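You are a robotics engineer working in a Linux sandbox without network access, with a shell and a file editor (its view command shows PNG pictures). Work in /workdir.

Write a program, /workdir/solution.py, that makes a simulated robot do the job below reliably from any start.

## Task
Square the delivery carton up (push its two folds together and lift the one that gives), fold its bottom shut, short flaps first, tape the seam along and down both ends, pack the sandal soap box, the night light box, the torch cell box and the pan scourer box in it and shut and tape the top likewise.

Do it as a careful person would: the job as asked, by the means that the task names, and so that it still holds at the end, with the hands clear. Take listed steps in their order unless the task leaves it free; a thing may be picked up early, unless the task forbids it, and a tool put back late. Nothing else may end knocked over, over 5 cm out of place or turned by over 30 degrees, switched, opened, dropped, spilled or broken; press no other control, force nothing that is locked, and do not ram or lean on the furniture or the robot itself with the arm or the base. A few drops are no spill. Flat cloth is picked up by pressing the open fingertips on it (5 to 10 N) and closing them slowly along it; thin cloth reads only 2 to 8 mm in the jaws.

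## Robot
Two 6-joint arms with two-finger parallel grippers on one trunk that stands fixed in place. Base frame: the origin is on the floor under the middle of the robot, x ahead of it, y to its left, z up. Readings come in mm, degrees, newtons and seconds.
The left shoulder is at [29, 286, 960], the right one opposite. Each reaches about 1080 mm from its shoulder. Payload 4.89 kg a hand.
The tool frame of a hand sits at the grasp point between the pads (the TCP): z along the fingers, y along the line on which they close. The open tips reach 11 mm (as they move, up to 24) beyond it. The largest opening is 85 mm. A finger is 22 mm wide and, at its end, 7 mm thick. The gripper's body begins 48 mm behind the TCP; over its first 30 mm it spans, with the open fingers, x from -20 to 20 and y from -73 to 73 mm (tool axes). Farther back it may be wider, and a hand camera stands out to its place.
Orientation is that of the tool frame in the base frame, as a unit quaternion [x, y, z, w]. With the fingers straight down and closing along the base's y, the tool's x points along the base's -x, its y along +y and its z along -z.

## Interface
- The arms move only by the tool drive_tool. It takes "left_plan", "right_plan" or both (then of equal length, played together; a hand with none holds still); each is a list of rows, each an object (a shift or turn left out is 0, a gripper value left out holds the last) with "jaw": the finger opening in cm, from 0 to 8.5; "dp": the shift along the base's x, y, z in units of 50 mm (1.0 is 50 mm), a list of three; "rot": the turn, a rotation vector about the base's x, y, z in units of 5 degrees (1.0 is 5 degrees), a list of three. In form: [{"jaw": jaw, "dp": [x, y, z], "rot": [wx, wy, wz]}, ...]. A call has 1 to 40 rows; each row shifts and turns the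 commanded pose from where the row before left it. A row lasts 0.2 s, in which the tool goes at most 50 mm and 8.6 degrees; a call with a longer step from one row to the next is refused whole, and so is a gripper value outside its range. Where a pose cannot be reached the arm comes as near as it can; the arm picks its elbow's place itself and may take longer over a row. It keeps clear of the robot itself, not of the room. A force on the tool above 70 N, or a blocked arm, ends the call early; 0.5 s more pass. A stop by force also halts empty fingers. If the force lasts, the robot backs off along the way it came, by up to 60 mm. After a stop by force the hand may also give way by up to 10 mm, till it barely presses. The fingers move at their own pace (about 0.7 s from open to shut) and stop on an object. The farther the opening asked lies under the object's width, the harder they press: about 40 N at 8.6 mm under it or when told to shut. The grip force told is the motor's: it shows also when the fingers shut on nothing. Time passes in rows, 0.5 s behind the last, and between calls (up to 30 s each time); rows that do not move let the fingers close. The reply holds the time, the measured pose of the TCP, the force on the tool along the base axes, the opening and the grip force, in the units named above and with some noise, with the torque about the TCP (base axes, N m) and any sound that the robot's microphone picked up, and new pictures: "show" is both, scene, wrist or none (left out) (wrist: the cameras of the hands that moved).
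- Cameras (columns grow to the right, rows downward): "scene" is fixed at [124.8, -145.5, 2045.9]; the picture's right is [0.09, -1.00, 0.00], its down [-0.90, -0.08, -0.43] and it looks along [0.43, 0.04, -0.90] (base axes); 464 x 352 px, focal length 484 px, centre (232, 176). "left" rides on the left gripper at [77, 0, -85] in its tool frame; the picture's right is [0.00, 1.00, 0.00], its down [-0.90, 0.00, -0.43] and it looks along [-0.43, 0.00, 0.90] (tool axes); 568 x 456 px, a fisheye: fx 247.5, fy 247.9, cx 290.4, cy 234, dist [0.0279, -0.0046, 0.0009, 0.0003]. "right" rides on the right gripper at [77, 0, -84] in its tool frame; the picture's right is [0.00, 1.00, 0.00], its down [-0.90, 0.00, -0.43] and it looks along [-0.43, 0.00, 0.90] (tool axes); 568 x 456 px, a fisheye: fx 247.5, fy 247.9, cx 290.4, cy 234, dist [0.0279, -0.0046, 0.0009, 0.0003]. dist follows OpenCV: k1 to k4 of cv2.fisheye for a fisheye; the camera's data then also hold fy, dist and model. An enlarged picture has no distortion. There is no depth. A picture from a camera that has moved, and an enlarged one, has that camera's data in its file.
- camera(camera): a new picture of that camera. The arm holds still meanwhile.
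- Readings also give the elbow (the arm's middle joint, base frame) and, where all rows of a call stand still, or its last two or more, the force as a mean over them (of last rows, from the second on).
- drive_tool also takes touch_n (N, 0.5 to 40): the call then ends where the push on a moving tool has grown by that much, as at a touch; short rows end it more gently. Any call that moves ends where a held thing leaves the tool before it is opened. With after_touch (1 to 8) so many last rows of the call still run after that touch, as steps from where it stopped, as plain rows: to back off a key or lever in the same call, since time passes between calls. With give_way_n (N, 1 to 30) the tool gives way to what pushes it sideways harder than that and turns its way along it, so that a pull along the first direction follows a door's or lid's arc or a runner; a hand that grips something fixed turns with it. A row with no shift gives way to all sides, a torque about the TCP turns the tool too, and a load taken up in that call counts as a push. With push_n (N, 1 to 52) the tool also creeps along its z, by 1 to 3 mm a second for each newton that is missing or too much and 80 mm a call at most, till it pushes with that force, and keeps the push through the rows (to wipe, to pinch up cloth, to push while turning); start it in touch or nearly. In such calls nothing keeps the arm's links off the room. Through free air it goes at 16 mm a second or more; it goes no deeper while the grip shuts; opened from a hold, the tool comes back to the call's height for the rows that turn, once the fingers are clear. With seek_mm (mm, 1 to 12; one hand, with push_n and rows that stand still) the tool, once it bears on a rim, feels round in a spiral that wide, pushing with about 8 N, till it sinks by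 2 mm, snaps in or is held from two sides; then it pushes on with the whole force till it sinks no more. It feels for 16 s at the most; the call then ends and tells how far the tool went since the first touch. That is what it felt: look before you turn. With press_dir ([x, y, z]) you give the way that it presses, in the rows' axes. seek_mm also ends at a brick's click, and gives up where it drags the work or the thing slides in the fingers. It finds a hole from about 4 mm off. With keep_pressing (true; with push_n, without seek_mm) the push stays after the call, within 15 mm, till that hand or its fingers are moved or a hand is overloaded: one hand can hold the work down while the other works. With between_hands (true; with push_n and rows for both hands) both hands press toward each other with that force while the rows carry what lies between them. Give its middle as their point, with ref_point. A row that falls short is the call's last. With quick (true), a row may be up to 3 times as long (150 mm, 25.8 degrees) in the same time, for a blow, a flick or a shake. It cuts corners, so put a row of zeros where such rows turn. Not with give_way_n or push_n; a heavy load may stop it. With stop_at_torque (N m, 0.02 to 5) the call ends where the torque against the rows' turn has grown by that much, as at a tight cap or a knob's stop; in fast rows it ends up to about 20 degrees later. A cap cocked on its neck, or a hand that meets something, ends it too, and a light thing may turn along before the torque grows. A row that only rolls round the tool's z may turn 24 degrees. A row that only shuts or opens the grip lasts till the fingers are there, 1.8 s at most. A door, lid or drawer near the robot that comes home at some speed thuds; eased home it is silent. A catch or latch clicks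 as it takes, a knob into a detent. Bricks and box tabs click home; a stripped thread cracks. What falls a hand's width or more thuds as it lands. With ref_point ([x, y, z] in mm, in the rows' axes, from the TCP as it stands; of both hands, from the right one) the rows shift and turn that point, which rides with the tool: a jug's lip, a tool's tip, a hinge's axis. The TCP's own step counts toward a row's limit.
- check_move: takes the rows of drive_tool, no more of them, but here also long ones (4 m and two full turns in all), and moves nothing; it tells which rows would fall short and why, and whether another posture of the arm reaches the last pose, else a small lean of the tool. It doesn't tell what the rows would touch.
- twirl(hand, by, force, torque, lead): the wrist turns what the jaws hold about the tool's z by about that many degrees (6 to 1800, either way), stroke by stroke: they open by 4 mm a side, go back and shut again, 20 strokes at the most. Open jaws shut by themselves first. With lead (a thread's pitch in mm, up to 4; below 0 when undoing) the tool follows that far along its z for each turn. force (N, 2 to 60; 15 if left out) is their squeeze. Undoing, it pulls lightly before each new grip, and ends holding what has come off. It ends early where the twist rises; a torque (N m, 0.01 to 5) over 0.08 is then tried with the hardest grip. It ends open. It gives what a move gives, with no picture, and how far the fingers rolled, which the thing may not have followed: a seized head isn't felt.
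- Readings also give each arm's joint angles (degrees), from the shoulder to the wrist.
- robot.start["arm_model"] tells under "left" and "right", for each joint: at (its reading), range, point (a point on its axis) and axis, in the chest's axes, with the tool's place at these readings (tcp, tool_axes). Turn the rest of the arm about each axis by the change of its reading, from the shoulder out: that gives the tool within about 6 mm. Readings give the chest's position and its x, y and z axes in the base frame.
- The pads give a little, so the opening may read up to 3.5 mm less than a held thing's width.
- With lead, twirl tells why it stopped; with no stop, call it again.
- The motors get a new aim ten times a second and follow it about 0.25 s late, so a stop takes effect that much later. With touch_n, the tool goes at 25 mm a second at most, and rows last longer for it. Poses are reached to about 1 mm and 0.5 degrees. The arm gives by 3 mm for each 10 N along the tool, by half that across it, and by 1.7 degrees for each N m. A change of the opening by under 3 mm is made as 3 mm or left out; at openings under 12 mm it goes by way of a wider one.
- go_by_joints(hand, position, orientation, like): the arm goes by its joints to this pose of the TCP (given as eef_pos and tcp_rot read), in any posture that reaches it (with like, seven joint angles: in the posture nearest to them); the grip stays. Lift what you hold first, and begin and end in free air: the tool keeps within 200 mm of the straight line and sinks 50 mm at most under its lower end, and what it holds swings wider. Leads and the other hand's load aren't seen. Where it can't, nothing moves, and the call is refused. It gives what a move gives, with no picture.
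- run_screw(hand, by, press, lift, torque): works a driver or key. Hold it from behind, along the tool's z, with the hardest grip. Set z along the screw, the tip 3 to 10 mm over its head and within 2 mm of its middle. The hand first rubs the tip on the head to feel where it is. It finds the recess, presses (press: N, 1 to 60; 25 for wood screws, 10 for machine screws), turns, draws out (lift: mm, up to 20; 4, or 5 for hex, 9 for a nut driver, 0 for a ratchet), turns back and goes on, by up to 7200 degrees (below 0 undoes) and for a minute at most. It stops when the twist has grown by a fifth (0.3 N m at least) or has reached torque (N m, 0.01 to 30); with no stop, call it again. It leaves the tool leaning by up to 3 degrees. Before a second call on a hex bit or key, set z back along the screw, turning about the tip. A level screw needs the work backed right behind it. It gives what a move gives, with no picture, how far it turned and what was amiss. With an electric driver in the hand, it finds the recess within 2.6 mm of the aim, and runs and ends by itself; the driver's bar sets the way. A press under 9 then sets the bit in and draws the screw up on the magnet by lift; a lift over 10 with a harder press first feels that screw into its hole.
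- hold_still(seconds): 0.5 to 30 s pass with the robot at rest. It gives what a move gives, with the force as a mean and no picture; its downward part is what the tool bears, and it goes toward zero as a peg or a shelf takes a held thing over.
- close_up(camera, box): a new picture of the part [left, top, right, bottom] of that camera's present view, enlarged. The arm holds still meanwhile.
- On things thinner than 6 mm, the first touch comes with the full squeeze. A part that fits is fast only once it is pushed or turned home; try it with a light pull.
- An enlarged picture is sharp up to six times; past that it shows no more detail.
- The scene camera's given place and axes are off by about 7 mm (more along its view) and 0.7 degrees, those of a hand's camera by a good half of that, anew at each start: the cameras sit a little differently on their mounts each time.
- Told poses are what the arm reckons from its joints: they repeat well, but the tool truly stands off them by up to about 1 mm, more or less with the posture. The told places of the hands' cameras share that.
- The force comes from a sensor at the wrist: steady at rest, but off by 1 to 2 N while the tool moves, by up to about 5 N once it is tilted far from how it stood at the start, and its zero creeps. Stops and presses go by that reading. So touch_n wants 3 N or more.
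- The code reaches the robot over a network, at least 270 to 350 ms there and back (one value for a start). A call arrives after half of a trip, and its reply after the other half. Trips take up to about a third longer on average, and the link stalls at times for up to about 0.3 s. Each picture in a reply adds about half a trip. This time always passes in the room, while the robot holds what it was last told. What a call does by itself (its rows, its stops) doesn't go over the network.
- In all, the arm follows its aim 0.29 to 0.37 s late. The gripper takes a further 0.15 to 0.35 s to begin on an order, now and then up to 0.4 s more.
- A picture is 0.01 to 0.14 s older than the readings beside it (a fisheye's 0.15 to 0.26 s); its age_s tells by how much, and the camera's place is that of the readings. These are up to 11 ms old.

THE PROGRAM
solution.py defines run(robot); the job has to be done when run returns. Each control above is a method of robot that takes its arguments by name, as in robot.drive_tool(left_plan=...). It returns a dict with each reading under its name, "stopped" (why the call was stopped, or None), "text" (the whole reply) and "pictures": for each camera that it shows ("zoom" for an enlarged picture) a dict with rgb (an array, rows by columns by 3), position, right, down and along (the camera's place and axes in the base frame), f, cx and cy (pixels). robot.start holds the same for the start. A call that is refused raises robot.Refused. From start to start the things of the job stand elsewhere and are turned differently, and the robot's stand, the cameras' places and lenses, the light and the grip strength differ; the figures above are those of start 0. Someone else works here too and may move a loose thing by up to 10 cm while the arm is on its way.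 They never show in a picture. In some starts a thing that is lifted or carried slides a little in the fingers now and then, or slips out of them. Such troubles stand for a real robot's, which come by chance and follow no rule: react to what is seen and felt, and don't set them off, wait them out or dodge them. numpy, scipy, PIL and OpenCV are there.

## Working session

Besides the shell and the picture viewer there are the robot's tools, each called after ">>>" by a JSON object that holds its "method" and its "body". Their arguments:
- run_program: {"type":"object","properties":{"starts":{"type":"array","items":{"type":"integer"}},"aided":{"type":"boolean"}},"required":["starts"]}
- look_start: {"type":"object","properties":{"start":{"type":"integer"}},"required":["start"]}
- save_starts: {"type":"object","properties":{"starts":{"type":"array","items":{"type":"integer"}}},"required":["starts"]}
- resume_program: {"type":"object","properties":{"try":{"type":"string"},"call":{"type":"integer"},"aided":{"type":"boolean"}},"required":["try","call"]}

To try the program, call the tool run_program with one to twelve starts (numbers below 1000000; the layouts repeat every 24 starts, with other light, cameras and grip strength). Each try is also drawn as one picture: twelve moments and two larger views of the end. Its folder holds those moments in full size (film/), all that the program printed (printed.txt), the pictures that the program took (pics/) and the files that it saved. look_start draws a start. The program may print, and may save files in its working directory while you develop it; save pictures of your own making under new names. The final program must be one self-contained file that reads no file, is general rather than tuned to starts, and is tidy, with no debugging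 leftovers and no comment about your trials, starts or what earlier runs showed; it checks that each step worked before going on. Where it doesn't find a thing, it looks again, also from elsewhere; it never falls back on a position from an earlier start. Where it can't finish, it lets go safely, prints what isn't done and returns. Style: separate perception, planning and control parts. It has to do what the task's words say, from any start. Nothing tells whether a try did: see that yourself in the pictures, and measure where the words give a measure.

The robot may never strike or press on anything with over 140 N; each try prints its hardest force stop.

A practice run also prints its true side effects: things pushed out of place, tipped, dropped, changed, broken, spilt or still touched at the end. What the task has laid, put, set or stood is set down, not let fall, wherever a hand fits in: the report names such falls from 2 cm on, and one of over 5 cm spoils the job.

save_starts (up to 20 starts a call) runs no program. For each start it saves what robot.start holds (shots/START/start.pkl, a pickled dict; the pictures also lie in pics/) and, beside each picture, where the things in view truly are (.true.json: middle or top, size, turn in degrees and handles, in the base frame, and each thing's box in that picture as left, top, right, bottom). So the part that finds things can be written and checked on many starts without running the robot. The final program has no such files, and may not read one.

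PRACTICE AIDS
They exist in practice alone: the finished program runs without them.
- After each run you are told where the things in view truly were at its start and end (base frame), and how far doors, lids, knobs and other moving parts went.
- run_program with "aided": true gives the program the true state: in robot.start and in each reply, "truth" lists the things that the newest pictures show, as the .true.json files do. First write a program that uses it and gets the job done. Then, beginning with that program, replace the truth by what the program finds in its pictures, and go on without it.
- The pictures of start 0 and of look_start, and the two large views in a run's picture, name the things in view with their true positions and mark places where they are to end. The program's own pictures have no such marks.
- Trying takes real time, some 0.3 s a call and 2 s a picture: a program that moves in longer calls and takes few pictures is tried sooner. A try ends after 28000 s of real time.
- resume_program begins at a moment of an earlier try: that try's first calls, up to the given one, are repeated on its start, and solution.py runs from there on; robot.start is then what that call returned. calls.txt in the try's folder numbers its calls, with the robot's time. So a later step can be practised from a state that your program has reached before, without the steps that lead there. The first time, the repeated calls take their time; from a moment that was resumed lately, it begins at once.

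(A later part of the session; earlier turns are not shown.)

```bash
cd /workdir && cat src/00_head.py src/10_geometry.py src/20_robot.py src/30_shapes.py
```

```text
"""Square up a flat carton, shut and tape its bottom, pack four boxes, shut and tape its top.

Parts: geometry, the robot's model, the things' shapes, perception, planning, control, the job.
Lengths are in mm, angles in degrees, forces in N. A pose is a 4 x 4 matrix in the base frame.
"""
import itertools
import math
from collections import namedtuple

import cv2
import numpy as np
from scipy.spatial.transform import Rotation

# ======================================================================================
# Geometry
# ======================================================================================
X, Y, Z = np.eye(3)
HANDS = ("left", "right")


class Failed(Exception):
    """A step of the job could not be done."""


def sind(angle):
    return np.sin(np.radians(angle))


def cosd(angle):
    return np.cos(np.radians(angle))


def unit(v):
    v = np.asarray(v, float)
    return v / (np.linalg.norm(v, axis=-1, keepdims=True) + 1e-12)


def dot(a, b):
    return (a * b).sum(-1)


def wrap(angle, period=360):
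    return (angle + period / 2) % period - period / 2


def heading(azimuth):
    return np.stack([cosd(azimuth), sind(azimuth), 0.0 * np.asarray(azimuth)], -1)


def pose_of(point, x, z):
    """Poses at `point` with the z axis along `z` and the x axis as near to `x` as can be."""
    point, x, z = np.broadcast_arrays(np.asarray(point, float), x, unit(z))
    x = unit(x - z * dot(x, z)[..., None])
    pose = np.zeros(point.shape[:-1] + (4, 4))
    pose[..., :3, :] = np.stack([x, np.cross(z, x), z, point], -1)
    pose[..., 3, 3] = 1
    return pose


def shift(v):
    return pose_of(v, X, Z)


def turn(rotvec):
    pose = np.eye(4)
    pose[:3, :3] = Rotation.from_rotvec(np.asarray(rotvec, float), degrees=True).as_matrix()
    return pose


def planar(place, height):
    """Poses of things that stand level at places (x, y, yaw)."""
    place = np.asarray(place, float)
    return pose_of(place[..., :3] * [1, 1, 0] + height * Z, heading(place[..., 2]), Z)


def place_of(pose):
    return np.array([pose[0, 3], pose[1, 3], math.degrees(math.atan2(pose[1, 0], pose[0, 0]))])


def apply(pose, points):
    """Points [n, 3] carried by poses [..., 4, 4], as [..., n, 3]."""
    return points @ np.swapaxes(pose[..., :3, :3], -1, -2) + pose[..., None, :3, 3]


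def difference(a, b):
    """Shift and rotation vector, along the base axes, that lead from pose a to pose b."""
    return b[:3, 3] - a[:3, 3], Rotation.from_matrix(b[:3, :3] @ a[:3, :3].T).as_rotvec(degrees=True)


def blend(a, b, t):
    move, rotvec = difference(a, b)
    pose = turn(rotvec * t) @ a
    pose[:3, 3] = a[:3, 3] + move * t
    return pose


def grid(*axes):
    return np.array(list(itertools.product(*axes)), float)


# ======================================================================================
# The robot's model: joints, and balls that cover each arm (the left mirrors the right)
# ======================================================================================
SHOULDER = np.array([60.0, -420.0, 960.0])
SIDESTEP, UPPER_ARM, FOREARM, WRIST, TOOL = 134.0, 425.0, 392.0, 100.0, 242.0
JOINT_LOW = np.array([-120, -48, 12, -64, 12, -173])
JOINT_HIGH = np.array([120, 110, 158, 269, 145, 173])
MIRROR = {"left": np.array([1.0, -1.0, 1.0]), "right": np.ones(3)}


def tip_length(jaw):
    """How far the fingertips stand beyond the TCP."""
    return np.interp(jaw, [0, 20, 40, 52, 60, 70, 85], [24, 23.5, 21.7, 20, 18.5, 16, 11])


def inverse_kinematics(hand, pose):
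    """Joint angles (elbow up) for poses, and the room left in reach and joint ranges, as mm."""
    x, z, tcp = (pose[..., :3, k] * MIRROR[hand] for k in (0, 2, 3))
    wrist = tcp - TOOL * z - SHOULDER
    radius = np.hypot(wrist[..., 0], wrist[..., 1])
    q1 = np.degrees(np.arctan2(wrist[..., 1], wrist[..., 0]) - np.arcsin(np.minimum(SIDESTEP / radius, 1)))
    ahead, side = heading(q1), heading(q1 + 90)
    link = unit(np.cross(z, side))
    end = wrist - WRIST * link
    out, up = dot(end, ahead), end[..., 2]
    span = np.hypot(out, up)
    q3 = np.arccos(np.clip((span ** 2 - UPPER_ARM ** 2 - FOREARM ** 2) / (2 * UPPER_ARM * FOREARM), -1, 1))
    q2 = np.arctan2(out, up) - np.arctan2(FOREARM * np.sin(q3), UPPER_ARM + FOREARM * np.cos(q3))
    q4 = q2 + q3 - np.arctan2(-link[..., 2], dot(link, ahead))
    q5 = np.arccos(np.clip(dot(z, side), -1, 1))
    q6 = np.arctan2(dot(x, np.cross(link, z)), -dot(x, link))
    joints = np.concatenate([q1[..., None], np.degrees(np.stack([q2, q3, q4, q5, q6], -1))], -1)
    within = 4 * np.minimum(joints - JOINT_LOW, JOINT_HIGH - joints).min(-1)
    return joints, np.minimum.reduce([within, UPPER_ARM + FOREARM - 5 - span, radius - SIDESTEP - 15])


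def forward_kinematics(hand, joints):
    """Tool poses for joint angles, and the points [..., 7, 3] between which the links run."""
    q1, q2, q3, q4, q5, q6 = np.moveaxis(np.asarray(joints, float)[..., None], -2, 0)
    ahead, side = heading(q1[..., 0]), heading(q1[..., 0] + 90)
    elbow = SHOULDER + UPPER_ARM * (ahead * sind(q2) + Z * cosd(q2))
    end = elbow + FOREARM * (ahead * sind(q2 + q3) + Z * cosd(q2 + q3))
    link = ahead * cosd(q2 + q3 - q4) - Z * sind(q2 + q3 - q4)
    z = side * cosd(q5) + np.cross(side, link) * sind(q5)
    x = -link * cosd(q6) + np.cross(link, z) * sind(q6)
    wrist = end + SIDESTEP * side + WRIST * link
    points = [SHOULDER + 138 * side, elbow + 138 * side, elbow + 7 * side, end + 7 * side,
              end + SIDESTEP * side, end + SIDESTEP * side - 18 * link, wrist]
    mirror = MIRROR[hand]
    return pose_of((wrist + TOOL * z) * mirror, x * mirror, z * mirror), np.stack(points, -2) * mirror


LINKS = [(0, 1, 62, 60, 6), (2, 3, 52, 42, 8), (3, 4, 42, 42, 3), (5, 6, 42, 42, 3)]
LINK_MIX = np.array([np.eye(7)[a] * (1 - t) + np.eye(7)[b] * t
                     for a, b, _, _, n in LINKS for t in np.linspace(0, 1, n)])
LINK_RADII = np.concatenate([np.linspace(ra, rb, n) for _, _, ra, rb, n in LINKS])
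FINGERS = slice(len(LINK_RADII) + 9, len(LINK_RADII) + 15)
Body = namedtuple("Body", "centres radii room")


def hand_balls(jaw):
    """Wrist, camera, gripper body and fingers as rows of x, y, z, radius in the tool frame."""
    balls = [(0, 0, -258, 41), (0, 0, -200, 41), (0, 0, -140, 40), (0, 0, -85, 28), (81, 0, -98, 19),
             (52, 0, -110, 14), (-37, 0, -100, 19)]
    for depth, out, radius in ((-65, 42 + jaw / 7, 20), (-32, jaw / 2 + 15, 16), (-8, jaw / 2 + 5, 12),
                               (tip_length(jaw) - 10, jaw / 2 + 3, 11)):
        balls += [(0, out, depth, radius), (0, -out, depth, radius)]
    return np.array(balls, float)


def ball_gap(a, b, part_a=slice(None), part_b=slice(None)):
    """The least gap between two bodies (or parts of them)."""
    pa, pb = a.centres[..., part_a, :], b.centres[..., part_b, :]
    squared = dot(pa, pa)[..., None] + dot(pb, pb)[..., None, :] - 2 * pa @ np.swapaxes(pb, -1, -2)
    return (np.sqrt(np.maximum(squared, 0)) - a.radii[part_a, None] - b.radii[part_b]).min((-1, -2))


def arm_body(hand, pose, jaw, load=None):
    """The arm's balls at tool poses, and its room toward its limits and the robot's own body."""
    joints, room = inverse_kinematics(hand, pose)
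    local = hand_balls(jaw) if load is None else np.vstack([hand_balls(jaw), load])
    links = LINK_MIX @ forward_kinematics(hand, joints)[1]
    body = Body(np.concatenate([links, apply(pose, local[:, :3])], -2), np.r_[LINK_RADII, local[:, 3]], None)
    x, y, z = np.moveaxis(body.centres[..., 9:, :], -1, 0)
    plate = np.hypot(np.hypot(np.maximum(x - 185, 0), np.maximum(abs(y) - 540, 0)), np.maximum(z - 797, 0))
    column = np.hypot(np.hypot(x - SHOULDER[0], abs(y) + SHOULDER[1]), np.maximum(z - 965, 0)) - 88
    trunk = (np.minimum(plate, column) - body.radii[9:]).min(-1)
    folded = ball_gap(body, body, slice(0, 4), slice(14, None)) - 22
    return body._replace(room=np.minimum.reduce([room, trunk, folded]))


# ======================================================================================
# The things' shapes: lists of convex solids, in frames that lie on the table
# ======================================================================================
# The carton's frame has x along the seam. Its walls' mid-planes are at +-HALF_LENGTH, +-HALF_WIDTH.
HALF_LENGTH, HALF_WIDTH, HALF_WALL, FLAP, CARD = 112.0, 76.5, 51.0, 75.0, 3.4
RIM_ON_FLAPS = 2 * HALF_WALL + FLAP
RIM_ON_BOTTOM = 2 * HALF_WALL + CARD / 2
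SHORT_DROP = 4.0  # the short flaps hinge this much nearer to the walls' middle than the long ones
FLAT_MIDDLE = 75.0  # the flat carton's frame is under its lower long wall; its middle lies here

Goods = namedtuple("Goods", "name size hue")
SOAP = Goods("sandal soap box", (85, 52, 32), (0.27, 0.55))
NIGHT_LIGHT = Goods("night light box", (118, 42, 36), (0.44, -0.46))
TORCH_CELLS = Goods("torch cell box", (104, 52, 28), (-0.11, -0.10))
SCOURER = Goods("pan scourer box", (95, 50, 38), (-0.67, 0.31))
TRAY_FLOOR = 4.0

# The gun's frame: x along the handle to the nose, z up as it lies on its side.
GUN_HANDLE_HEIGHT = 29.0
GUN_ROLLER = np.array([234.0, -35.0, -1.5])
ROLLER_RADIUS = 12.0


def cuboid(xs, ys, zs):
    return grid(xs, ys, zs)


def disc(x, y, radius, zs):
    rim = heading(np.arange(0, 360, 18)) * radius + [x, y, 0]
    return np.vstack([rim + z * Z for z in zs])


def panel(start, end, across):
    """A piece of card between two points, reaching `across` (a vector) to both sides."""
    face = unit(np.cross(np.subtract(end, start), across)) * CARD / 2
    return np.array([np.add(p, a * across + b * face) for p in (start, end) for a in (-1, 1) for b in (-1, 1)])


def tube_shape(angle):
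    """The carton with all flaps straight, lying on a long wall, its short walls at `angle`."""
    opened = min(1.0, sind(angle) * 2)
    half, lift = 110 + 2 * opened, Z * 2 * (1 - opened)
    rise = (150 + 3 * opened) * (X * cosd(angle) + Z * sind(angle)) + 2 * lift
    a, b = Z * CARD / 2 - half * X, Z * CARD / 2 + half * X
    solids = []
    for start, end, drop in ((a, b, 0), (a + rise, b + rise, 0),
                             (a + lift, a + rise, SHORT_DROP), (b, b + rise - lift, SHORT_DROP)):
        inset = unit(end - start) * (3.5 + 1.8 * opened)
        solids += [panel(start, end, HALF_WALL * Y), panel(start + inset, end - inset, (HALF_WALL + FLAP - drop) * Y)]
    return solids


def standing_shape(rim, short_a, short_b, long_a, long_b):
    """The carton upright, its four upper flaps folded inward by these angles."""
    u, v, foot = HALF_LENGTH + CARD / 2, HALF_WIDTH + CARD / 2, rim - 2 * HALF_WALL
    flap_u, flap_v = HALF_LENGTH - 5.3, HALF_WIDTH - 5.3
    solids = [cuboid((-u, u), (-v, v), (foot, rim)), cuboid((-flap_u, flap_u), (-v, v), (0, foot + 1)),
              cuboid((-u, u), (-flap_v, flap_v), (SHORT_DROP, foot + 5))]
    for inward, angle in ((X, short_a), (-X, short_b), (Y, long_a), (-Y, long_b)):
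        is_short = inward[0] != 0
        hinge = -inward * [HALF_LENGTH, HALF_WIDTH, 0] + Z * (rim - SHORT_DROP * is_short)
        across = np.cross(Z, inward) * (flap_v if is_short else flap_u)
        solids.append(panel(hinge, hinge + FLAP * (Z * cosd(angle) + inward * sind(angle)), across))
    return solids


def lying_shape(open_side):
    """The carton on a long wall with one end shut, the open end toward y * open_side."""
    pose = shift(Z * (HALF_WIDTH + CARD / 2)) @ turn(-90 * open_side * X) @ shift(-Z * (RIM_ON_BOTTOM - HALF_WALL))
    return [apply(pose, solid) for solid in standing_shape(RIM_ON_BOTTOM, 0, 0, 0, 0)]


def goods_shape(goods, floor):
    length, width, height = goods.size
    return [cuboid((-length / 2, length / 2), (-width / 2, width / 2), (floor, floor + height))]


TRAY = [cuboid((-80, 80), (-160, 160), (0, 14))]
LEAFLET = [np.vstack([cuboid((-210, 210), (-96, 96), (0,)), cuboid((-210, 210), (0,), (265,))])]
GUN_RED = [cuboid((-55, 72), (-10, 10), (-15, 15)), disc(130, 23, 37, (23, 25))]
GUN_ROLL = [disc(130, 23, 52.5, (-25, 23))]
```

```bash
cd /workdir && cat src/40_vision.py dev/lib.py dev/data.py
```

```text
# ======================================================================================
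# Perception: cameras, colours, and the fit of a shape's outline to pictures
# ======================================================================================
def ramp(value, low, high):
    return np.clip((value - low) / (high - low), 0, 1).astype(np.float32)


def lookup(image, pixels):
    """The image's values at pixels [..., 2], 0 outside of it."""
    flat = np.clip(pixels.reshape(-1, 2), -9, 9999).astype(np.float32)
    padded = np.vstack([flat, np.zeros((-len(flat) % 1024, 2), np.float32)]).reshape(-1, 1024, 2)
    return cv2.remap(image, padded, None, cv2.INTER_LINEAR).ravel()[:len(flat)].reshape(pixels.shape[:-1])


class Camera:
    """What is learnt about one camera: its mount's error and the table's hue in its pictures."""

    def __init__(self):
        self.mount = np.zeros(6)
        self.table_hue = np.zeros(2)


class View:
    """One picture with its geometry and its maps of how much each pixel looks like a material."""

    def __init__(self, picture, camera):
        self.data, self.camera = picture, camera
        self.told = pose_of(picture["position"], np.array(picture["right"]), picture["along"])
        rgb = cv2.GaussianBlur(np.asarray(picture["rgb"], np.float32), (0, 0), 0.6)
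        self.hue = -np.diff(np.log(rgb + 6), axis=-1)
        self.light = rgb.mean(-1) / np.percentile(rgb.mean(-1), 92)
        self.clipped = rgb.max(-1) > 250
        self.maps = {}

    def pose(self, mount=None):
        mount = self.camera.mount if mount is None else mount
        return self.told @ shift(mount[:3]) @ turn(mount[3:])

    def project(self, points, mount=None):
        pose, data = self.pose(mount), self.data
        x, y, z = np.moveaxis((points - pose[:3, 3]) @ pose[:3, :3], -1, 0)
        if data.get("model") == "fisheye":
            off_axis = np.hypot(x, y) + 1e-9
            angle = np.arctan2(off_axis, z)
            scale = angle * np.polyval([*data["dist"][::-1], 1], angle ** 2) / off_axis
        else:
            scale = 1 / np.maximum(z, 1e-3)
        return np.stack([data["cx"] + data["f"] * x * scale, data["cy"] + data.get("fy", data["f"]) * y * scale], -1)

    def likeness(self, material):
        if material not in self.maps:
            self.maps[material] = self._classify(material)
        return self.maps[material]

    def _classify(self, material):
        red, yellow = np.moveaxis(self.hue - self.camera.table_hue, -1, 0)
        warm, light = red + yellow, self.light
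        if isinstance(material, Goods):
            distance = np.hypot(red - material.hue[0], yellow - material.hue[1])
            if material is TORCH_CELLS:
                return ramp(distance, 0.25, 0.12) * ramp(light, 0.55, 0.4) * ramp(light, 0.04, 0.08)
            return ramp(distance, 0.42, 0.25)
        rules = {
            "seen": lambda: np.maximum(ramp(light, 0.25, 0.36), ramp(np.hypot(red + 0.03, yellow + 0.11), 0.14, 0.24)),
            "all": lambda: ramp(light, 0.02, 0.05),
            "card": lambda: ramp(warm, 0.05, 0.25) * ramp(abs(red - 0.4 * warm), 0.25, 0.15),
            "red": lambda: ramp(red - 0.3 * yellow, 0.25, 0.65) * ramp(yellow, -0.35, -0.25),
            "roll": lambda: np.maximum(ramp(warm, 0.3, 0.6) * ramp(yellow, -0.35, -0.25), self.likeness("red")),
            "tray": lambda: ramp(warm, -0.3, -0.55) * ramp(yellow, -0.05, -0.2),
            "not tray": lambda: 1 - self.likeness("tray"),
            "table": lambda: (np.maximum(ramp(abs(warm - 0.01), 0.11, 0.06), self.clipped * ramp(warm, -0.13, -0.09))
                              * ramp(abs(red), 0.12, 0.08) * ramp(light, 0.3, 0.45)),
            "not table": lambda: 1 - self.likeness("table"),
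            "paper": lambda: ramp(abs(warm + 0.15), 0.12, 0.06) * ramp(light, 0.6, 0.8) * self.likeness("not table"),
        }
        return rules[material]().astype(np.float32)

    def known(self, material):
        """Where a pixel tells something: the robot's dark parts hide all but dark goods."""
        return self.likeness("all" if material in (TORCH_CELLS, "not tray") else "seen")


def learn_table_hue(views):
    """The table is the largest bright, faintly warm surface in a camera's first pictures."""
    for camera in {view.camera for view in views}:
        hues = np.vstack([v.hue[(v.light > 0.6) & ~v.clipped] for v in views if v.camera is camera])
        warm = hues.sum(1)
        centres = np.arange(0.06, 0.3, 0.01)
        best = centres[np.argmax([(abs(warm - c) < 0.025).sum() for c in centres])]
        camera.table_hue = np.median(hues[abs(warm - best) < 0.03], axis=0)


def outline(view, solids, spacing):
    """Samples on the solids' common outline: weights of the corners, and directions along and out."""
    corners = np.vstack(solids)
    eye = view.pose()[:3, 3]
    gaze = pose_of(eye, X + 0.3 * Y, corners.mean(0) - eye)

    def flatten(points):
        local = (points - eye) @ gaze[:3, :3]
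        return 300 * local[..., :2] / np.maximum(local[..., 2:], 5)

    weights, tangents, outwards, hulls, first = [], [], [], [], 0
    for solid in solids:
        hull = first + cv2.convexHull(flatten(solid).astype(np.float32), returnPoints=False).ravel()
        hulls.append(flatten(corners[hull]))
        for a, b in zip(hull, np.roll(hull, -1)):
            count = max(1, int(np.linalg.norm(corners[b] - corners[a]) / spacing))
            t = (np.arange(count) + 0.5) / count
            block = np.zeros((count, len(corners)))
            block[:, a], block[:, b] = 1 - t, t
            out = unit(np.cross(corners[b] - corners[a], corners[a] - eye))
            weights.append(block)
            tangents += [unit(corners[b] - corners[a])] * count
            outwards += [out * np.sign(out @ (corners[a] - solid.mean(0)))] * count
        first += len(solid)
    weights, tangents, outwards = np.vstack(weights), np.array(tangents), np.array(outwards)
    beside = flatten(weights @ corners + 0.8 * outwards)
    free = np.ones(len(weights), bool)
    for hull in hulls:
        edges, offsets = np.roll(hull, -1, 0) - hull, beside[:, None] - hull
        side = edges[:, 0] * offsets[..., 1] - edges[:, 1] * offsets[..., 0]
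        free &= (side > 0).any(1) & (side < 0).any(1)
    return weights[free], tangents[free], outwards[free]


def search(views, solids, material, height, centre, reach, yaws, step=8, background=None):
    """The place, within `reach` of `centre`, at which the shape best parts the material from the rest."""
    steps = np.arange(-reach, reach + 1, step)
    offsets = grid(steps, steps, [0])
    scores = np.zeros((len(yaws), len(offsets)))
    for k, yaw in enumerate(yaws):
        placed = [apply(planar([*centre, yaw], height), solid) for solid in solids]
        size = np.ptp(np.vstack(placed), axis=0).max()
        for view in views:
            weights, _, out = outline(view, placed, size / 12)
            edge = weights @ np.vstack(placed)
            within = np.vstack([edge - 0.8 * step * out, (edge + np.vstack(placed).mean(0)) / 2][:2 - (material == "red")])
            for points, sign, kind in ((within, 1, material), (edge + step * out, -1, material)):
                if sign < 0 and background:
                    sign, kind = 1, background
                pixels = view.project(points + offsets[:, None])
                votes = (lookup(view.likeness(kind), pixels) - 0.5) * lookup(view.known(material), pixels)
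                scores[k] += sign * votes.mean(1) / len(views)
    k, best = np.unravel_index(scores.argmax(), scores.shape)
    return np.array([*(offsets[best, :2] + centre), yaws[k]]), scores.max()


def find_edges(view, material, points, tangents, outwards, reach):
    """For outline samples: the pixel of the material's nearest edge, its normal, and whether there is one."""
    pixels = view.project(points)
    normals = unit(view.project(points + tangents) - pixels)[:, ::-1] * [1, -1]
    per_mm = dot(view.project(points + outwards) - pixels, normals)
    normals, per_mm = normals * np.sign(per_mm)[:, None], abs(per_mm)
    limit = np.clip(reach * per_mm, 2, 20)
    steps = np.arange(-limit.max() - 3, limit.max() + 3.1, 0.5)
    line = pixels[:, None] + steps[:, None] * normals[:, None]
    along = normals[:, None, ::-1] * [1, -1]
    profile = sum(lookup(view.likeness(material), line + k * along) for k in (-1, 0, 1)) / 3
    drop = cv2.filter2D(profile, -1, np.array([[1, 1, 1, 1, 0, -1, -1, -1, -1]]) / 4, borderType=cv2.BORDER_REPLICATE)
    known = cv2.erode(lookup(view.known(material), line), np.ones((1, 13)))
    merit = drop * (known > 0.3) * (abs(steps) <= limit[:, None]) * (1 - 0.3 * (steps / limit[:, None]) ** 2)
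    best = merit.argmax(1)
    near = (abs(steps - steps[best, None]) <= 1) * np.maximum(drop, 1e-6) ** 2
    offset = (near * steps).sum(1) / near.sum(1)
    visible = known[:, np.argmin(abs(steps))] > 0.3
    return pixels + offset[:, None] * normals, normals, merit.max(1) > 0.3, visible


Fit = namedtuple("Fit", "values share spread")


def fit(views, parts, start, sigma, reaches=(12, 8, 5, 3, 3), calibrate=False):
    """Refine a shape's values so that its outline lies on the edges in the views.

    `parts` is a list of (material, function from the values to solids); `sigma` says how far the
    values may stray from `start`. With `calibrate` the cameras' mounts are fitted too. Returns the
    values, the share of the visible outline that was met, and the values' remaining spread.
    """
    cameras = list(dict.fromkeys(view.camera for view in views)) if calibrate else []
    count = len(start)
    prior = np.r_[start, np.zeros(6 * len(cameras))]
    sigma = np.r_[sigma, [3, 3, 4, 0.4, 0.4, 0.4] * len(cameras)]
    values = np.concatenate([start] + [camera.mount for camera in cameras]).astype(float)
    for reach in reaches:
        marks, visible = [], 0
        for (k, (material, shape)), view in itertools.product(enumerate(parts), views):
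            solids = shape(values[:count])
            weights, tangents, outwards = outline(view, solids, 7)
            edge, normal, found, seen = find_edges(view, material, weights @ np.vstack(solids), tangents, outwards, reach)
            marks.append((k, view, weights[found], edge[found], normal[found]))
            visible += (seen | found).sum()

        def residuals(trial):
            corners = [np.vstack(shape(trial[:count])) for _, shape in parts]
            mounts = dict(zip(cameras, trial[count:].reshape(-1, 6)))
            return np.concatenate([dot(view.project(weights @ corners[k], mounts.get(view.camera)) - edge, normal)
                                   for k, view, weights, edge, normal in marks])

        miss = residuals(values)
        slope = np.column_stack([(residuals(values + step) - miss) / 0.05 for step in 0.05 * np.eye(len(values))])
        change = np.zeros(len(values))
        for _ in range(4):
            trust = 0.25 / (1 + ((miss + slope @ change) / (0.4 + 0.15 * reach)) ** 2)
            information = slope.T @ (trust[:, None] * slope) + np.diag(1 / sigma ** 2)
            change = np.linalg.solve(information, (prior - values) / sigma ** 2 - slope.T @ (trust * miss))
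        values = values + change
        for camera, mount in zip(cameras, values[count:].reshape(-1, 6)):
            camera.mount = mount
    met = (abs(miss + slope @ change) < 1.5).sum()
    return Fit(values[:count], met / max(visible, 20), np.sqrt(np.diag(np.linalg.inv(information)))[:count])


def placed(shape, height):
    """A function from (x, y, yaw, further values of the shape) to its solids in the base frame."""
    def solids(values):
        pose = planar(values[:3], height)
        return [apply(pose, solid) for solid in (shape(*values[3:]) if callable(shape) else shape)]
    return solids


# The table as a map of cells, seen from above.
CELL = 8.0
MAP = np.stack(np.meshgrid(np.arange(150, 1300, CELL), np.arange(-1000, 800, CELL), 0, indexing="ij"), -1)[:, :, 0]


def plan_views(views, material, height):
    """For each view, the material's map on a level plane, and where that view tells something."""
    pixels = [view.project(MAP + height * Z) for view in views]
    return (np.array([lookup(view.likeness(material), p) for view, p in zip(views, pixels)]),
            np.array([lookup(view.known(material), p) for view, p in zip(views, pixels)]))


def plan_view(views, material, height):
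    like, known = plan_views(views, material, height)
    return (like * known).sum(0) / (known.sum(0) + 0.3)


def densest(chart, size):
    """The middle of the patch of this size that holds the most of a map."""
    blurred = cv2.GaussianBlur(chart.astype(np.float32), (0, 0), size / 3 / CELL)
    return MAP[np.unravel_index(blurred.argmax(), blurred.shape)][:2]


def table_height_by_sight(views):
    """The height at which the views agree best on where card lies."""
    def agreement(height):
        like, known = plan_views(views, "card", height)
        both = (like * known).sum(0) ** 2 - ((like * known) ** 2).sum(0)
        return both.sum() / ((like * known * (known.sum(0) - known)).sum() + 1)
    return max(np.arange(600.0, 900, 10), key=agreement) - 10


def table_outline(views, height):
    """The corners of the table top, as a convex polygon."""
    top = cv2.morphologyEx((plan_view(views, "table", height) > 0.45).astype(np.uint8), cv2.MORPH_OPEN, np.ones((3, 3)))
    _, labels, stats, _ = cv2.connectedComponentsWithStats(cv2.dilate(top, np.ones((9, 9))))
    cells = MAP[(labels == 1 + stats[1:, cv2.CC_STAT_AREA].argmax()) & (top > 0)]
    return cv2.convexHull(cells[:, :2].astype(np.float32))[:, 0].astype(float)


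import sys,glob,time,pickle; sys.path.insert(0,'/workdir/dev')
from data import pic,truth
exec(''.join(open(f).read() for f in sorted(glob.glob('/workdir/src/[0-9]*.py'))))
np.set_printoptions(precision=1,suppress=True,linewidth=220)
def draw(view,solids,im=None,col=(0,255,255)):
    if im is None: im=cv2.resize(view.data['rgb'][...,::-1].copy(),None,fx=2,fy=2,interpolation=cv2.INTER_CUBIC)
    w,_,_=outline(view,solids,5)
    for p in view.project(w@np.vstack(solids)): cv2.circle(im,tuple(int(x) for x in np.clip(p*2+.5,-99,9999).round()),1,col,-1)
    return im
def tplace(t): return np.array([*t['centre'][:2],t['yaw']])
def show(ims,cols=3,scale=1):
    while len(ims)%cols: ims.append(np.zeros_like(ims[0]))
    m=np.vstack([np.hstack(ims[i:i+cols]) for i in range(0,len(ims),cols)]); cv2.imwrite('/workdir/tmp/m.png',cv2.resize(m,None,fx=scale,fy=scale,interpolation=cv2.INTER_AREA))
def survey_views(i,run='023'):
    cams={h:Camera() for h in HANDS}
    V=[View(pic(f'/workdir/runs/{run}_start{i}/pics/00{k}_{h}'),cams[h]) for k in(1,2,3) for h in HANDS]
    learn_table_hue(V); return V,cams
import json,glob,pickle,cv2,numpy as np
def pic(f):
    f=f[:-4] if f.endswith('.png') else f
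    d=json.load(open(f+'.json')); d['rgb']=cv2.imread(f+'.png')[...,::-1].copy(); return d
GUNS={2:(651,-348,10),3:(439,-485,4),8:(753,-519,8)}
def truth(i):
    T={}
    for f in glob.glob(f'/workdir/shots/{i}/pics/*.true.json'):
        for t in json.load(open(f))['things']: T[t['name']]=t
    for f in glob.glob(f'/workdir/runs/023_start{i}/truth.pkl'):
        for l in pickle.load(open(f,'rb')):
            for t in l or []: T[t['name']]=t
    return T
```

```bash
cd /workdir && cat dev/base0.py dev/st0.py dev/st1.py dev/st2.py dev/gun0.py dev/g1.py
```

```text
import math, json, pickle
import numpy as np, cv2
from scipy.spatial.transform import Rotation as Rot
np.set_printoptions(precision=1,suppress=True,linewidth=200)
X,Y,Z=np.eye(3)
def unit(v):
    v=np.asarray(v,float); return v/np.linalg.norm(v)
def sind(a): return math.sin(math.radians(a))
def cosd(a): return math.cos(math.radians(a))
def turn(axis,deg): return Rot.from_rotvec(unit(axis)*math.radians(deg)).as_matrix()
def frame(z,y=None,x=None):
    z=unit(z)
    if y is not None:
        y=np.asarray(y,float); y=unit(y-z*(y@z)); x=np.cross(y,z)
    else:
        x=np.asarray(x,float); x=unit(x-z*(x@z)); y=np.cross(z,x)
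    return np.column_stack([x,y,z])
class Done(Exception): pass
class Bot:
    def __init__(s,robot):
        s.r=robot; s.last=robot.start; s.cmd={}; s.T={}
        s.sync()
    def sync(s,hands=('left','right')):
        for h in hands: s.cmd[h]=s.pose(h)
    def pose(s,h):
        return np.array(s.last[h+'_eef_pos'],float), Rot.from_quat(s.last[h+'_tcp_rot']).as_matrix()
    def F(s,h): return np.array(s.last[h+'_ft_force'])
    def go(s,left=None,right=None,step=40,rstep=8,**kw):
        """way points (p,R,jaw) ; lists of both hands run together"""
        W={h:w for h,w in (('left',left),('right',right)) if w}
        n=max(len(w) for w in W.values()); pl={h:[] for h in W}
        for i in range(n):
            seg={};k=1
            for h,w in W.items():
                p,R=s.cmd[h]; wp=w[i] if i<len(w) else (None,None)
                q=p if wp[0] is None else np.asarray(wp[0],float); Q=R if wp[1] is None else wp[1]
                rv=np.degrees(Rot.from_matrix(Q@R.T).as_rotvec())
                k=max(k,math.ceil(np.linalg.norm(q-p)/step-1e-6),math.ceil(np.linalg.norm(rv)/rstep-1e-6))
                seg[h]=(q-p,rv,wp[2] if len(wp)>2 else None); s.cmd[h]=(q,Q)
            for h,(d,rv,j) in seg.items():
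                row={'dp':[float(v) for v in d/k/50],'rot':[float(v) for v in rv/k/5]}
                if j is not None: row['jaw']=j/10
                pl[h]+=[row]*k
        n=len(next(iter(pl.values())))
        for i in range(0,n,40):
            s.last=s.r.drive_tool(**{h+'_plan':v[i:i+40] for h,v in pl.items()},**kw)
            if s.last['stopped']:
                print('STOP',s.last['stopped'][:75]); s.sync(); break
        for h in W:
            p,R=s.pose(h)
            if np.linalg.norm(p-s.cmd[h][0])>20 or Rot.from_matrix(R@s.cmd[h][1].T).magnitude()>0.15:
                print('DEVIATION',h,s.last['text']); raise Done
        for t in s.last.get('truth') or []: s.T[t['name'].replace('delivery carton ','')]=t
        return s.last
    def rep(s,tag='',truth=False):
        o=f"{tag} t={s.last['time_s']}"
        for h in ('left','right'):
            p,R=s.pose(h); e=np.degrees(Rot.from_matrix(R@s.cmd[h][1].T).magnitude())
            o+=f" | {h[0]} {np.round(p).astype(int).tolist()} F{s.F(h).tolist()} w{s.last[h+'_width']:.0f}".replace(', ',',')
        extra=[k for k in s.last if not k.startswith(('left','right','chest','stopped')) and k not in('stopped','text','time_s','truth','pictures')]
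        for k in extra: o+=f' {k}={s.last[k]}'
        print(o)
        if truth:
            o='    '
            for t in s.last.get('truth') or []:
                n=t['name']
                if n=='delivery carton': o+=f"C{t['centre']} yaw{t['yaw']} tilt{t['tilt']} "
                elif 'now' in t and abs(t['now'])>0.6 and not n.endswith(('back wall',)): o+=''.join(w[0] for w in n.split()[2:])+f"={t['now']:.0f} "
            print(o)
    def look(s,tag='',cam='scene'):
        s.last=s.r.camera(camera=cam) if False else s.r.drive_tool(left_plan=[{'dp':[0,0,0]}],show='scene') 
        s.rep(tag,True)
def tipl(j): return float(np.interp(j,[0,20,40,52,60,70,85],[24,23.5,21.7,20,18.5,16,11]))
def tip(p,R,j=0,dx=0): return (np.asarray(p,float)-R[:,2]*tipl(j)-R[:,0]*dx,R,j)
def square(b,o,u,v,shift=70,hold=20):
    P=lambda a,c,h: o+a*u+c*v+h*Z
    def Lpose(t,a):
        R=frame(u*sind(t)-Z*cosd(t),x=-u); return tip(P(a,0,1.5+22*sind(t)),R,60,-11)
    def Rpose(t,a,h,d):
        R=frame(u*sind(t)-Z*cosd(t),x=u); return tip(P(a,0,h)+R[:,2]*d,R,60,-11)
    RR=frame(-Z,x=u)
    b.go(left=[(P(-125,0,150),frame(-Z,x=-u),60)],right=[(P(290,0,150),RR,60)])
    b.go(left=[Lpose(0,-114)],right=[(P(290,0,20),RR)])
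    b.go(right=[(b.cmd['right'][0]-u*40,RR)],touch_n=6)
    a0=(b.cmd['right'][0]-o)@u-11
    b.go(right=[Rpose(0,a0-2,16,8),Rpose(0,a0-22,36,8)],step=3);b.rep('lift')
    st={'m':0}
    def pose(th):
        sh=min(shift,max(st['m'],150*(1-cosd(th)))); st['m']=sh; al=-114+sh
        return Lpose(np.clip((th-40)*0.7,0,48),al),Rpose(np.clip((th-50)*0.5,0,30),al+220+150*cosd(th)+5*sind(th),150*sind(th)+6,12)
    def sweep(a,c,**kw):
        w=[pose(t) for t in np.linspace(a,c,max(2,int(abs(c-a)/4)))]
        b.go(left=[x[0] for x in w],right=[x[1] for x in w],step=15,rstep=4,**kw); b.rep(f'th{c}',True)
    sweep(25,116,show='scene'); sweep(116,122,show='scene')
    b.r.hold_still(seconds=hold)
    sweep(122,68,show='scene')
    b.go(left=[(b.cmd['left'][0]-u*25+Z*10,None)],right=[(b.cmd['right'][0]+u*20,None)],show='scene'); b.rep('free',True)
    return P(shift,0,0)
def clamp(C,u,d,gap,tau=40,j=70):
    out={}
    for h,s in(('left',-1),('right',1)):
        R=frame(-s*u*cosd(tau)-d*sind(tau),x=d); out[h]=[tip(C+s*u*gap,R,j,11)]
    return out
def cat(ws): return {h:sum((w[h] for w in ws),[]) for h in('left','right')}
def standup(b,o,u,v):
    d=lambda a: Z*cosd(a+25)+v*sind(a+25)
    C=o+Z*77+u*10
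    b.go(left=[(b.cmd['left'][0]-u*30+Z*150,None)],right=[(b.cmd['right'][0]+u*20+Z*40,None)])
    mid={'left':[(C-u*170+Z*120,frame(-Z,x=v))],'right':[(C+u*170+Z*120,frame(-Z,x=v))]}
    b.go(left=[(C-u*170+Z*120,frame(-Z,x=-v))],right=[(C+u*170+Z*120,frame(-Z,x=-v))])
    b.go(**cat([clamp(C+Z*60,u,d(-45),150),clamp(C,u,d(-45),140)]))
    b.go(**clamp(C,u,d(-45),114),step=5,show='scene'); b.rep('near',True)
    b.go(**clamp(C,u,d(-45),108),step=2,show='scene'); b.rep('squeeze',True)
    b.go(**cat([clamp(C+Z*80,u,d(-45),108)]+[clamp(C+Z*80,u,d(a),108) for a in range(-40,46,5)]),step=15,show='scene'); b.rep('turned',True)
    C=C+Z*(126.5-77)
    b.go(**clamp(C,u,d(45),108),step=5,show='scene'); b.rep('down',True)
    b.go(**clamp(C,u,d(45),130),step=4)
    b.go(**clamp(C+Z*170,u,d(-10),170),show='scene'); b.rep('free',True)
    return C
def flap_pose(H,n,phi,r,lean,j=0):
    e=Z*cosd(phi)+n*sind(phi); o=-n*cosd(phi)+Z*sind(phi)
    R=frame(-Z*cosd(lean)+n*sind(lean),x=-n)
    return tip(H+r*e+(1.7+11*abs(R[:,0]@o))*o,R,j)
def roll_to(b,h,p,az):
    """tool down, camera to azimuth az, by the way that keeps the wrist roll in range"""
    q6=b.last[h+'_joint angles'][6]; x=b.cmd[h][1][:,0]; a0=math.degrees(math.atan2(x[1],x[0]))
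    d=(az-a0+180)%360-180; s=1 if h=='left' else -1
    if abs(q6+s*d)>175: d-=360*np.sign(d)
    p0=b.cmd[h][0]
    return [(p0+(p-p0)*t,frame(-Z,x=[cosd(a0+d*t),sind(a0+d*t),0])) for t in(.33,.67,1)]
def azim(v): return math.degrees(math.atan2(v[1],v[0]))
def fold_pair(b,top,nl,half,phi,lean,r,hold):
    """nl: inward direction of the left hand's flap"""
    def at(f,dz=0,out=0):
        return {h:[(lambda w:(w[0]+Z*dz-n*out,w[1],w[2]))(flap_pose(top-n*half,n,f,r,lean))] for h,n in(('left',nl),('right',-nl))}
    a=at(0,70,15)
    b.go(**{h:roll_to(b,h,a[h][0][0]-n*40,azim(-n)) for h,n in(('left',nl),('right',-nl))})
    b.go(**cat([a,at(0,0,10)])); b.rep('ready')
    b.go(**cat([at(f) for f in np.arange(0,60.1,5)]),step=8); b.rep('60')
    b.go(**cat([at(f) for f in np.linspace(65,phi,8)]),step=8,show='scene'); b.rep('folded',True)
    b.r.hold_still(seconds=hold); b.look('held')
    b.go(**cat([at(f) for f in np.linspace(phi,20,8)]+[at(20,60,20)]),step=20,show='scene'); b.rep('free',True)
def long_pose(H,n,side,phi,r,lean,j=0):
    e=Z*cosd(phi)+n*sind(phi); o=-n*cosd(phi)+Z*sind(phi)
    R=frame(-Z*cosd(lean)-side*sind(lean),x=side)
    return tip(H+r*e+(1.7+(7+6*cosd(phi))*cosd(phi)+11*sind(lean)*sind(phi))*o,R,j)
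def centre(b):
    t=b.T['delivery carton']; u=np.array([cosd(t['yaw']),sind(t['yaw']),0]); v=np.cross(Z,u)
    c=np.array(t['centre'])+v*76.5; c[2]=0
    return c,u,v
def long_flaps(b,top,u,v,hold):
    def at(f,dz=0,out=0):
        return {h:[(lambda w:(w[0]+Z*dz-n*out,w[1],w[2]))(long_pose(top-n*76.5,n,s,f,52,28))] for h,n,s in(('left',v,-u),('right',-v,u))}
    b.go(**cat([at(0,70,15),at(0,0,10)])); b.rep('ready')
    b.go(**cat([at(f) for f in np.arange(0,30.1,5)]),step=8,touch_n=16,show='scene'); b.rep('30',True)
    if b.last['stopped']: raise Done
    b.go(**cat([at(f) for f in np.arange(35,85.1,5)]),step=8,show='scene'); b.rep('85',True)
    for f in(90,94,98):
        b.go(**at(f),step=2,show='scene'); b.rep(f'{f}',True)
    b.r.hold_still(seconds=hold)
    b.go(**cat([at(f) for f in np.linspace(90,20,8)]+[at(20,60,20)]),step=20,show='scene'); b.rep('free',True)
def straddle(top,u,a,h,lean=28,j=85):
    R=frame(-Z*cosd(lean)+u*sind(lean),x=-u)
    return tip(top+u*a+Z*(h+1.7+11*sind(lean)),R,j)
def long_seq(b,o,zt,u,v,hold):
    top=o+Z*zt
    def at(n,s,f,dz=0,out=0,r=52):
        w=long_pose(top-n*76.5,n,s,f,r,28); return (w[0]+Z*dz-n*out,w[1],w[2])
    RR=frame(-Z,x=-v); pr=lambda h: tip(top-v*40+Z*h,RR,85)
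    b.go(left=[at(-v,-u,0,70,15),at(-v,-u,0,70,15),at(-v,-u,0,0,10,60)],right=[pr(130),pr(30),pr(-12)],step=20,show='scene'); b.rep('pressed',True)
    b.go(left=[at(-v,-u,f,r=60-f/6) for f in np.arange(0,40.1,5)],step=8,touch_n=16,show='scene'); b.rep('40',True)
    if b.last['stopped']: raise Done
    b.go(left=[at(-v,-u,f,r=60-f/6) for f in np.arange(45,85.1,5)],step=8,show='scene'); b.rep('85',True)
    for f in(90,94):
        b.go(left=[at(-v,-u,f,r=45)],step=2,show='scene'); b.rep(f'{f}',True)
    b.go(right=[pr(90),(pr(90)[0]-v*50+u*30,RR),at(v,u,0,70,15),at(v,u,0,0,10,60)],show='scene'); b.rep('B',True)
    b.go(right=[at(v,u,f,r=60-f/6) for f in np.arange(0,85.1,5)],step=8,show='scene'); b.rep('85',True)
    for f in(90,94):
        b.go(right=[at(v,u,f,r=45)],step=2,show='scene'); b.rep(f'{f}',True)
    b.r.hold_still(seconds=hold)
    ff=np.linspace(90,40,5)
    b.go(left=[at(-v,-u,f) for f in ff]+[at(-v,-u,40,60,10)],right=[at(v,u,f) for f in ff]+[at(v,u,40,60,10)],step=20,show='scene'); b.rep('free',True)
S=math.sqrt(.5)
GRIP_P=np.array([40,0,3.]); GRIP_R=frame([S,0,-S],x=[S,0,S]); ROLLER=np.array([234,-35,-1.5])
def gunpose(c,m,lean):
    """roller centre c, travel direction m, lean (deg, handle ahead)"""
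    gx=-Z*cosd(lean)-m*sind(lean); gz=np.cross(Z,m); G=np.column_stack([gx,np.cross(gz,gx),gz])
    return c+G@(GRIP_P-ROLLER),G@GRIP_R
class Tape:
    def __init__(s,b,top,m,F0): s.b=b; s.top=top; s.m=m; s.F0=F0; s.v=np.cross(m,Z)
    def C(s,a,h): return s.top+s.m*a+Z*h
    def P(s,a,h,lean): return gunpose(s.C(a,h),s.m,lean)
    def go(s,tag,pts,**kw):
        kw.setdefault('step',5); kw.setdefault('rstep',3)
        s.b.go(right=[s.P(*p) for p in pts],**kw); s.rp(tag)
    def rp(s,tag):
        b=s.b; m=s.m; v=s.v
        p,R=b.pose('right'); G=R@GRIP_R.T; c=p+G@(ROLLER-GRIP_P)-s.top; F=b.F('right')-s.F0
        print(f"{tag} c=({c@m:.1f},{c@v:.1f},{c[2]:.1f}) F=({F@m:.1f},{F@v:.1f},{F[2]:.1f}) M={b.last['right_moment']} w={b.last['right_width']:.0f} L={b.F('left').tolist()}",*[x for x in b.last['text'].split('\n') if 'sound' in x or 'hear' in x])
        if np.linalg.norm(F)>25: raise Done
```

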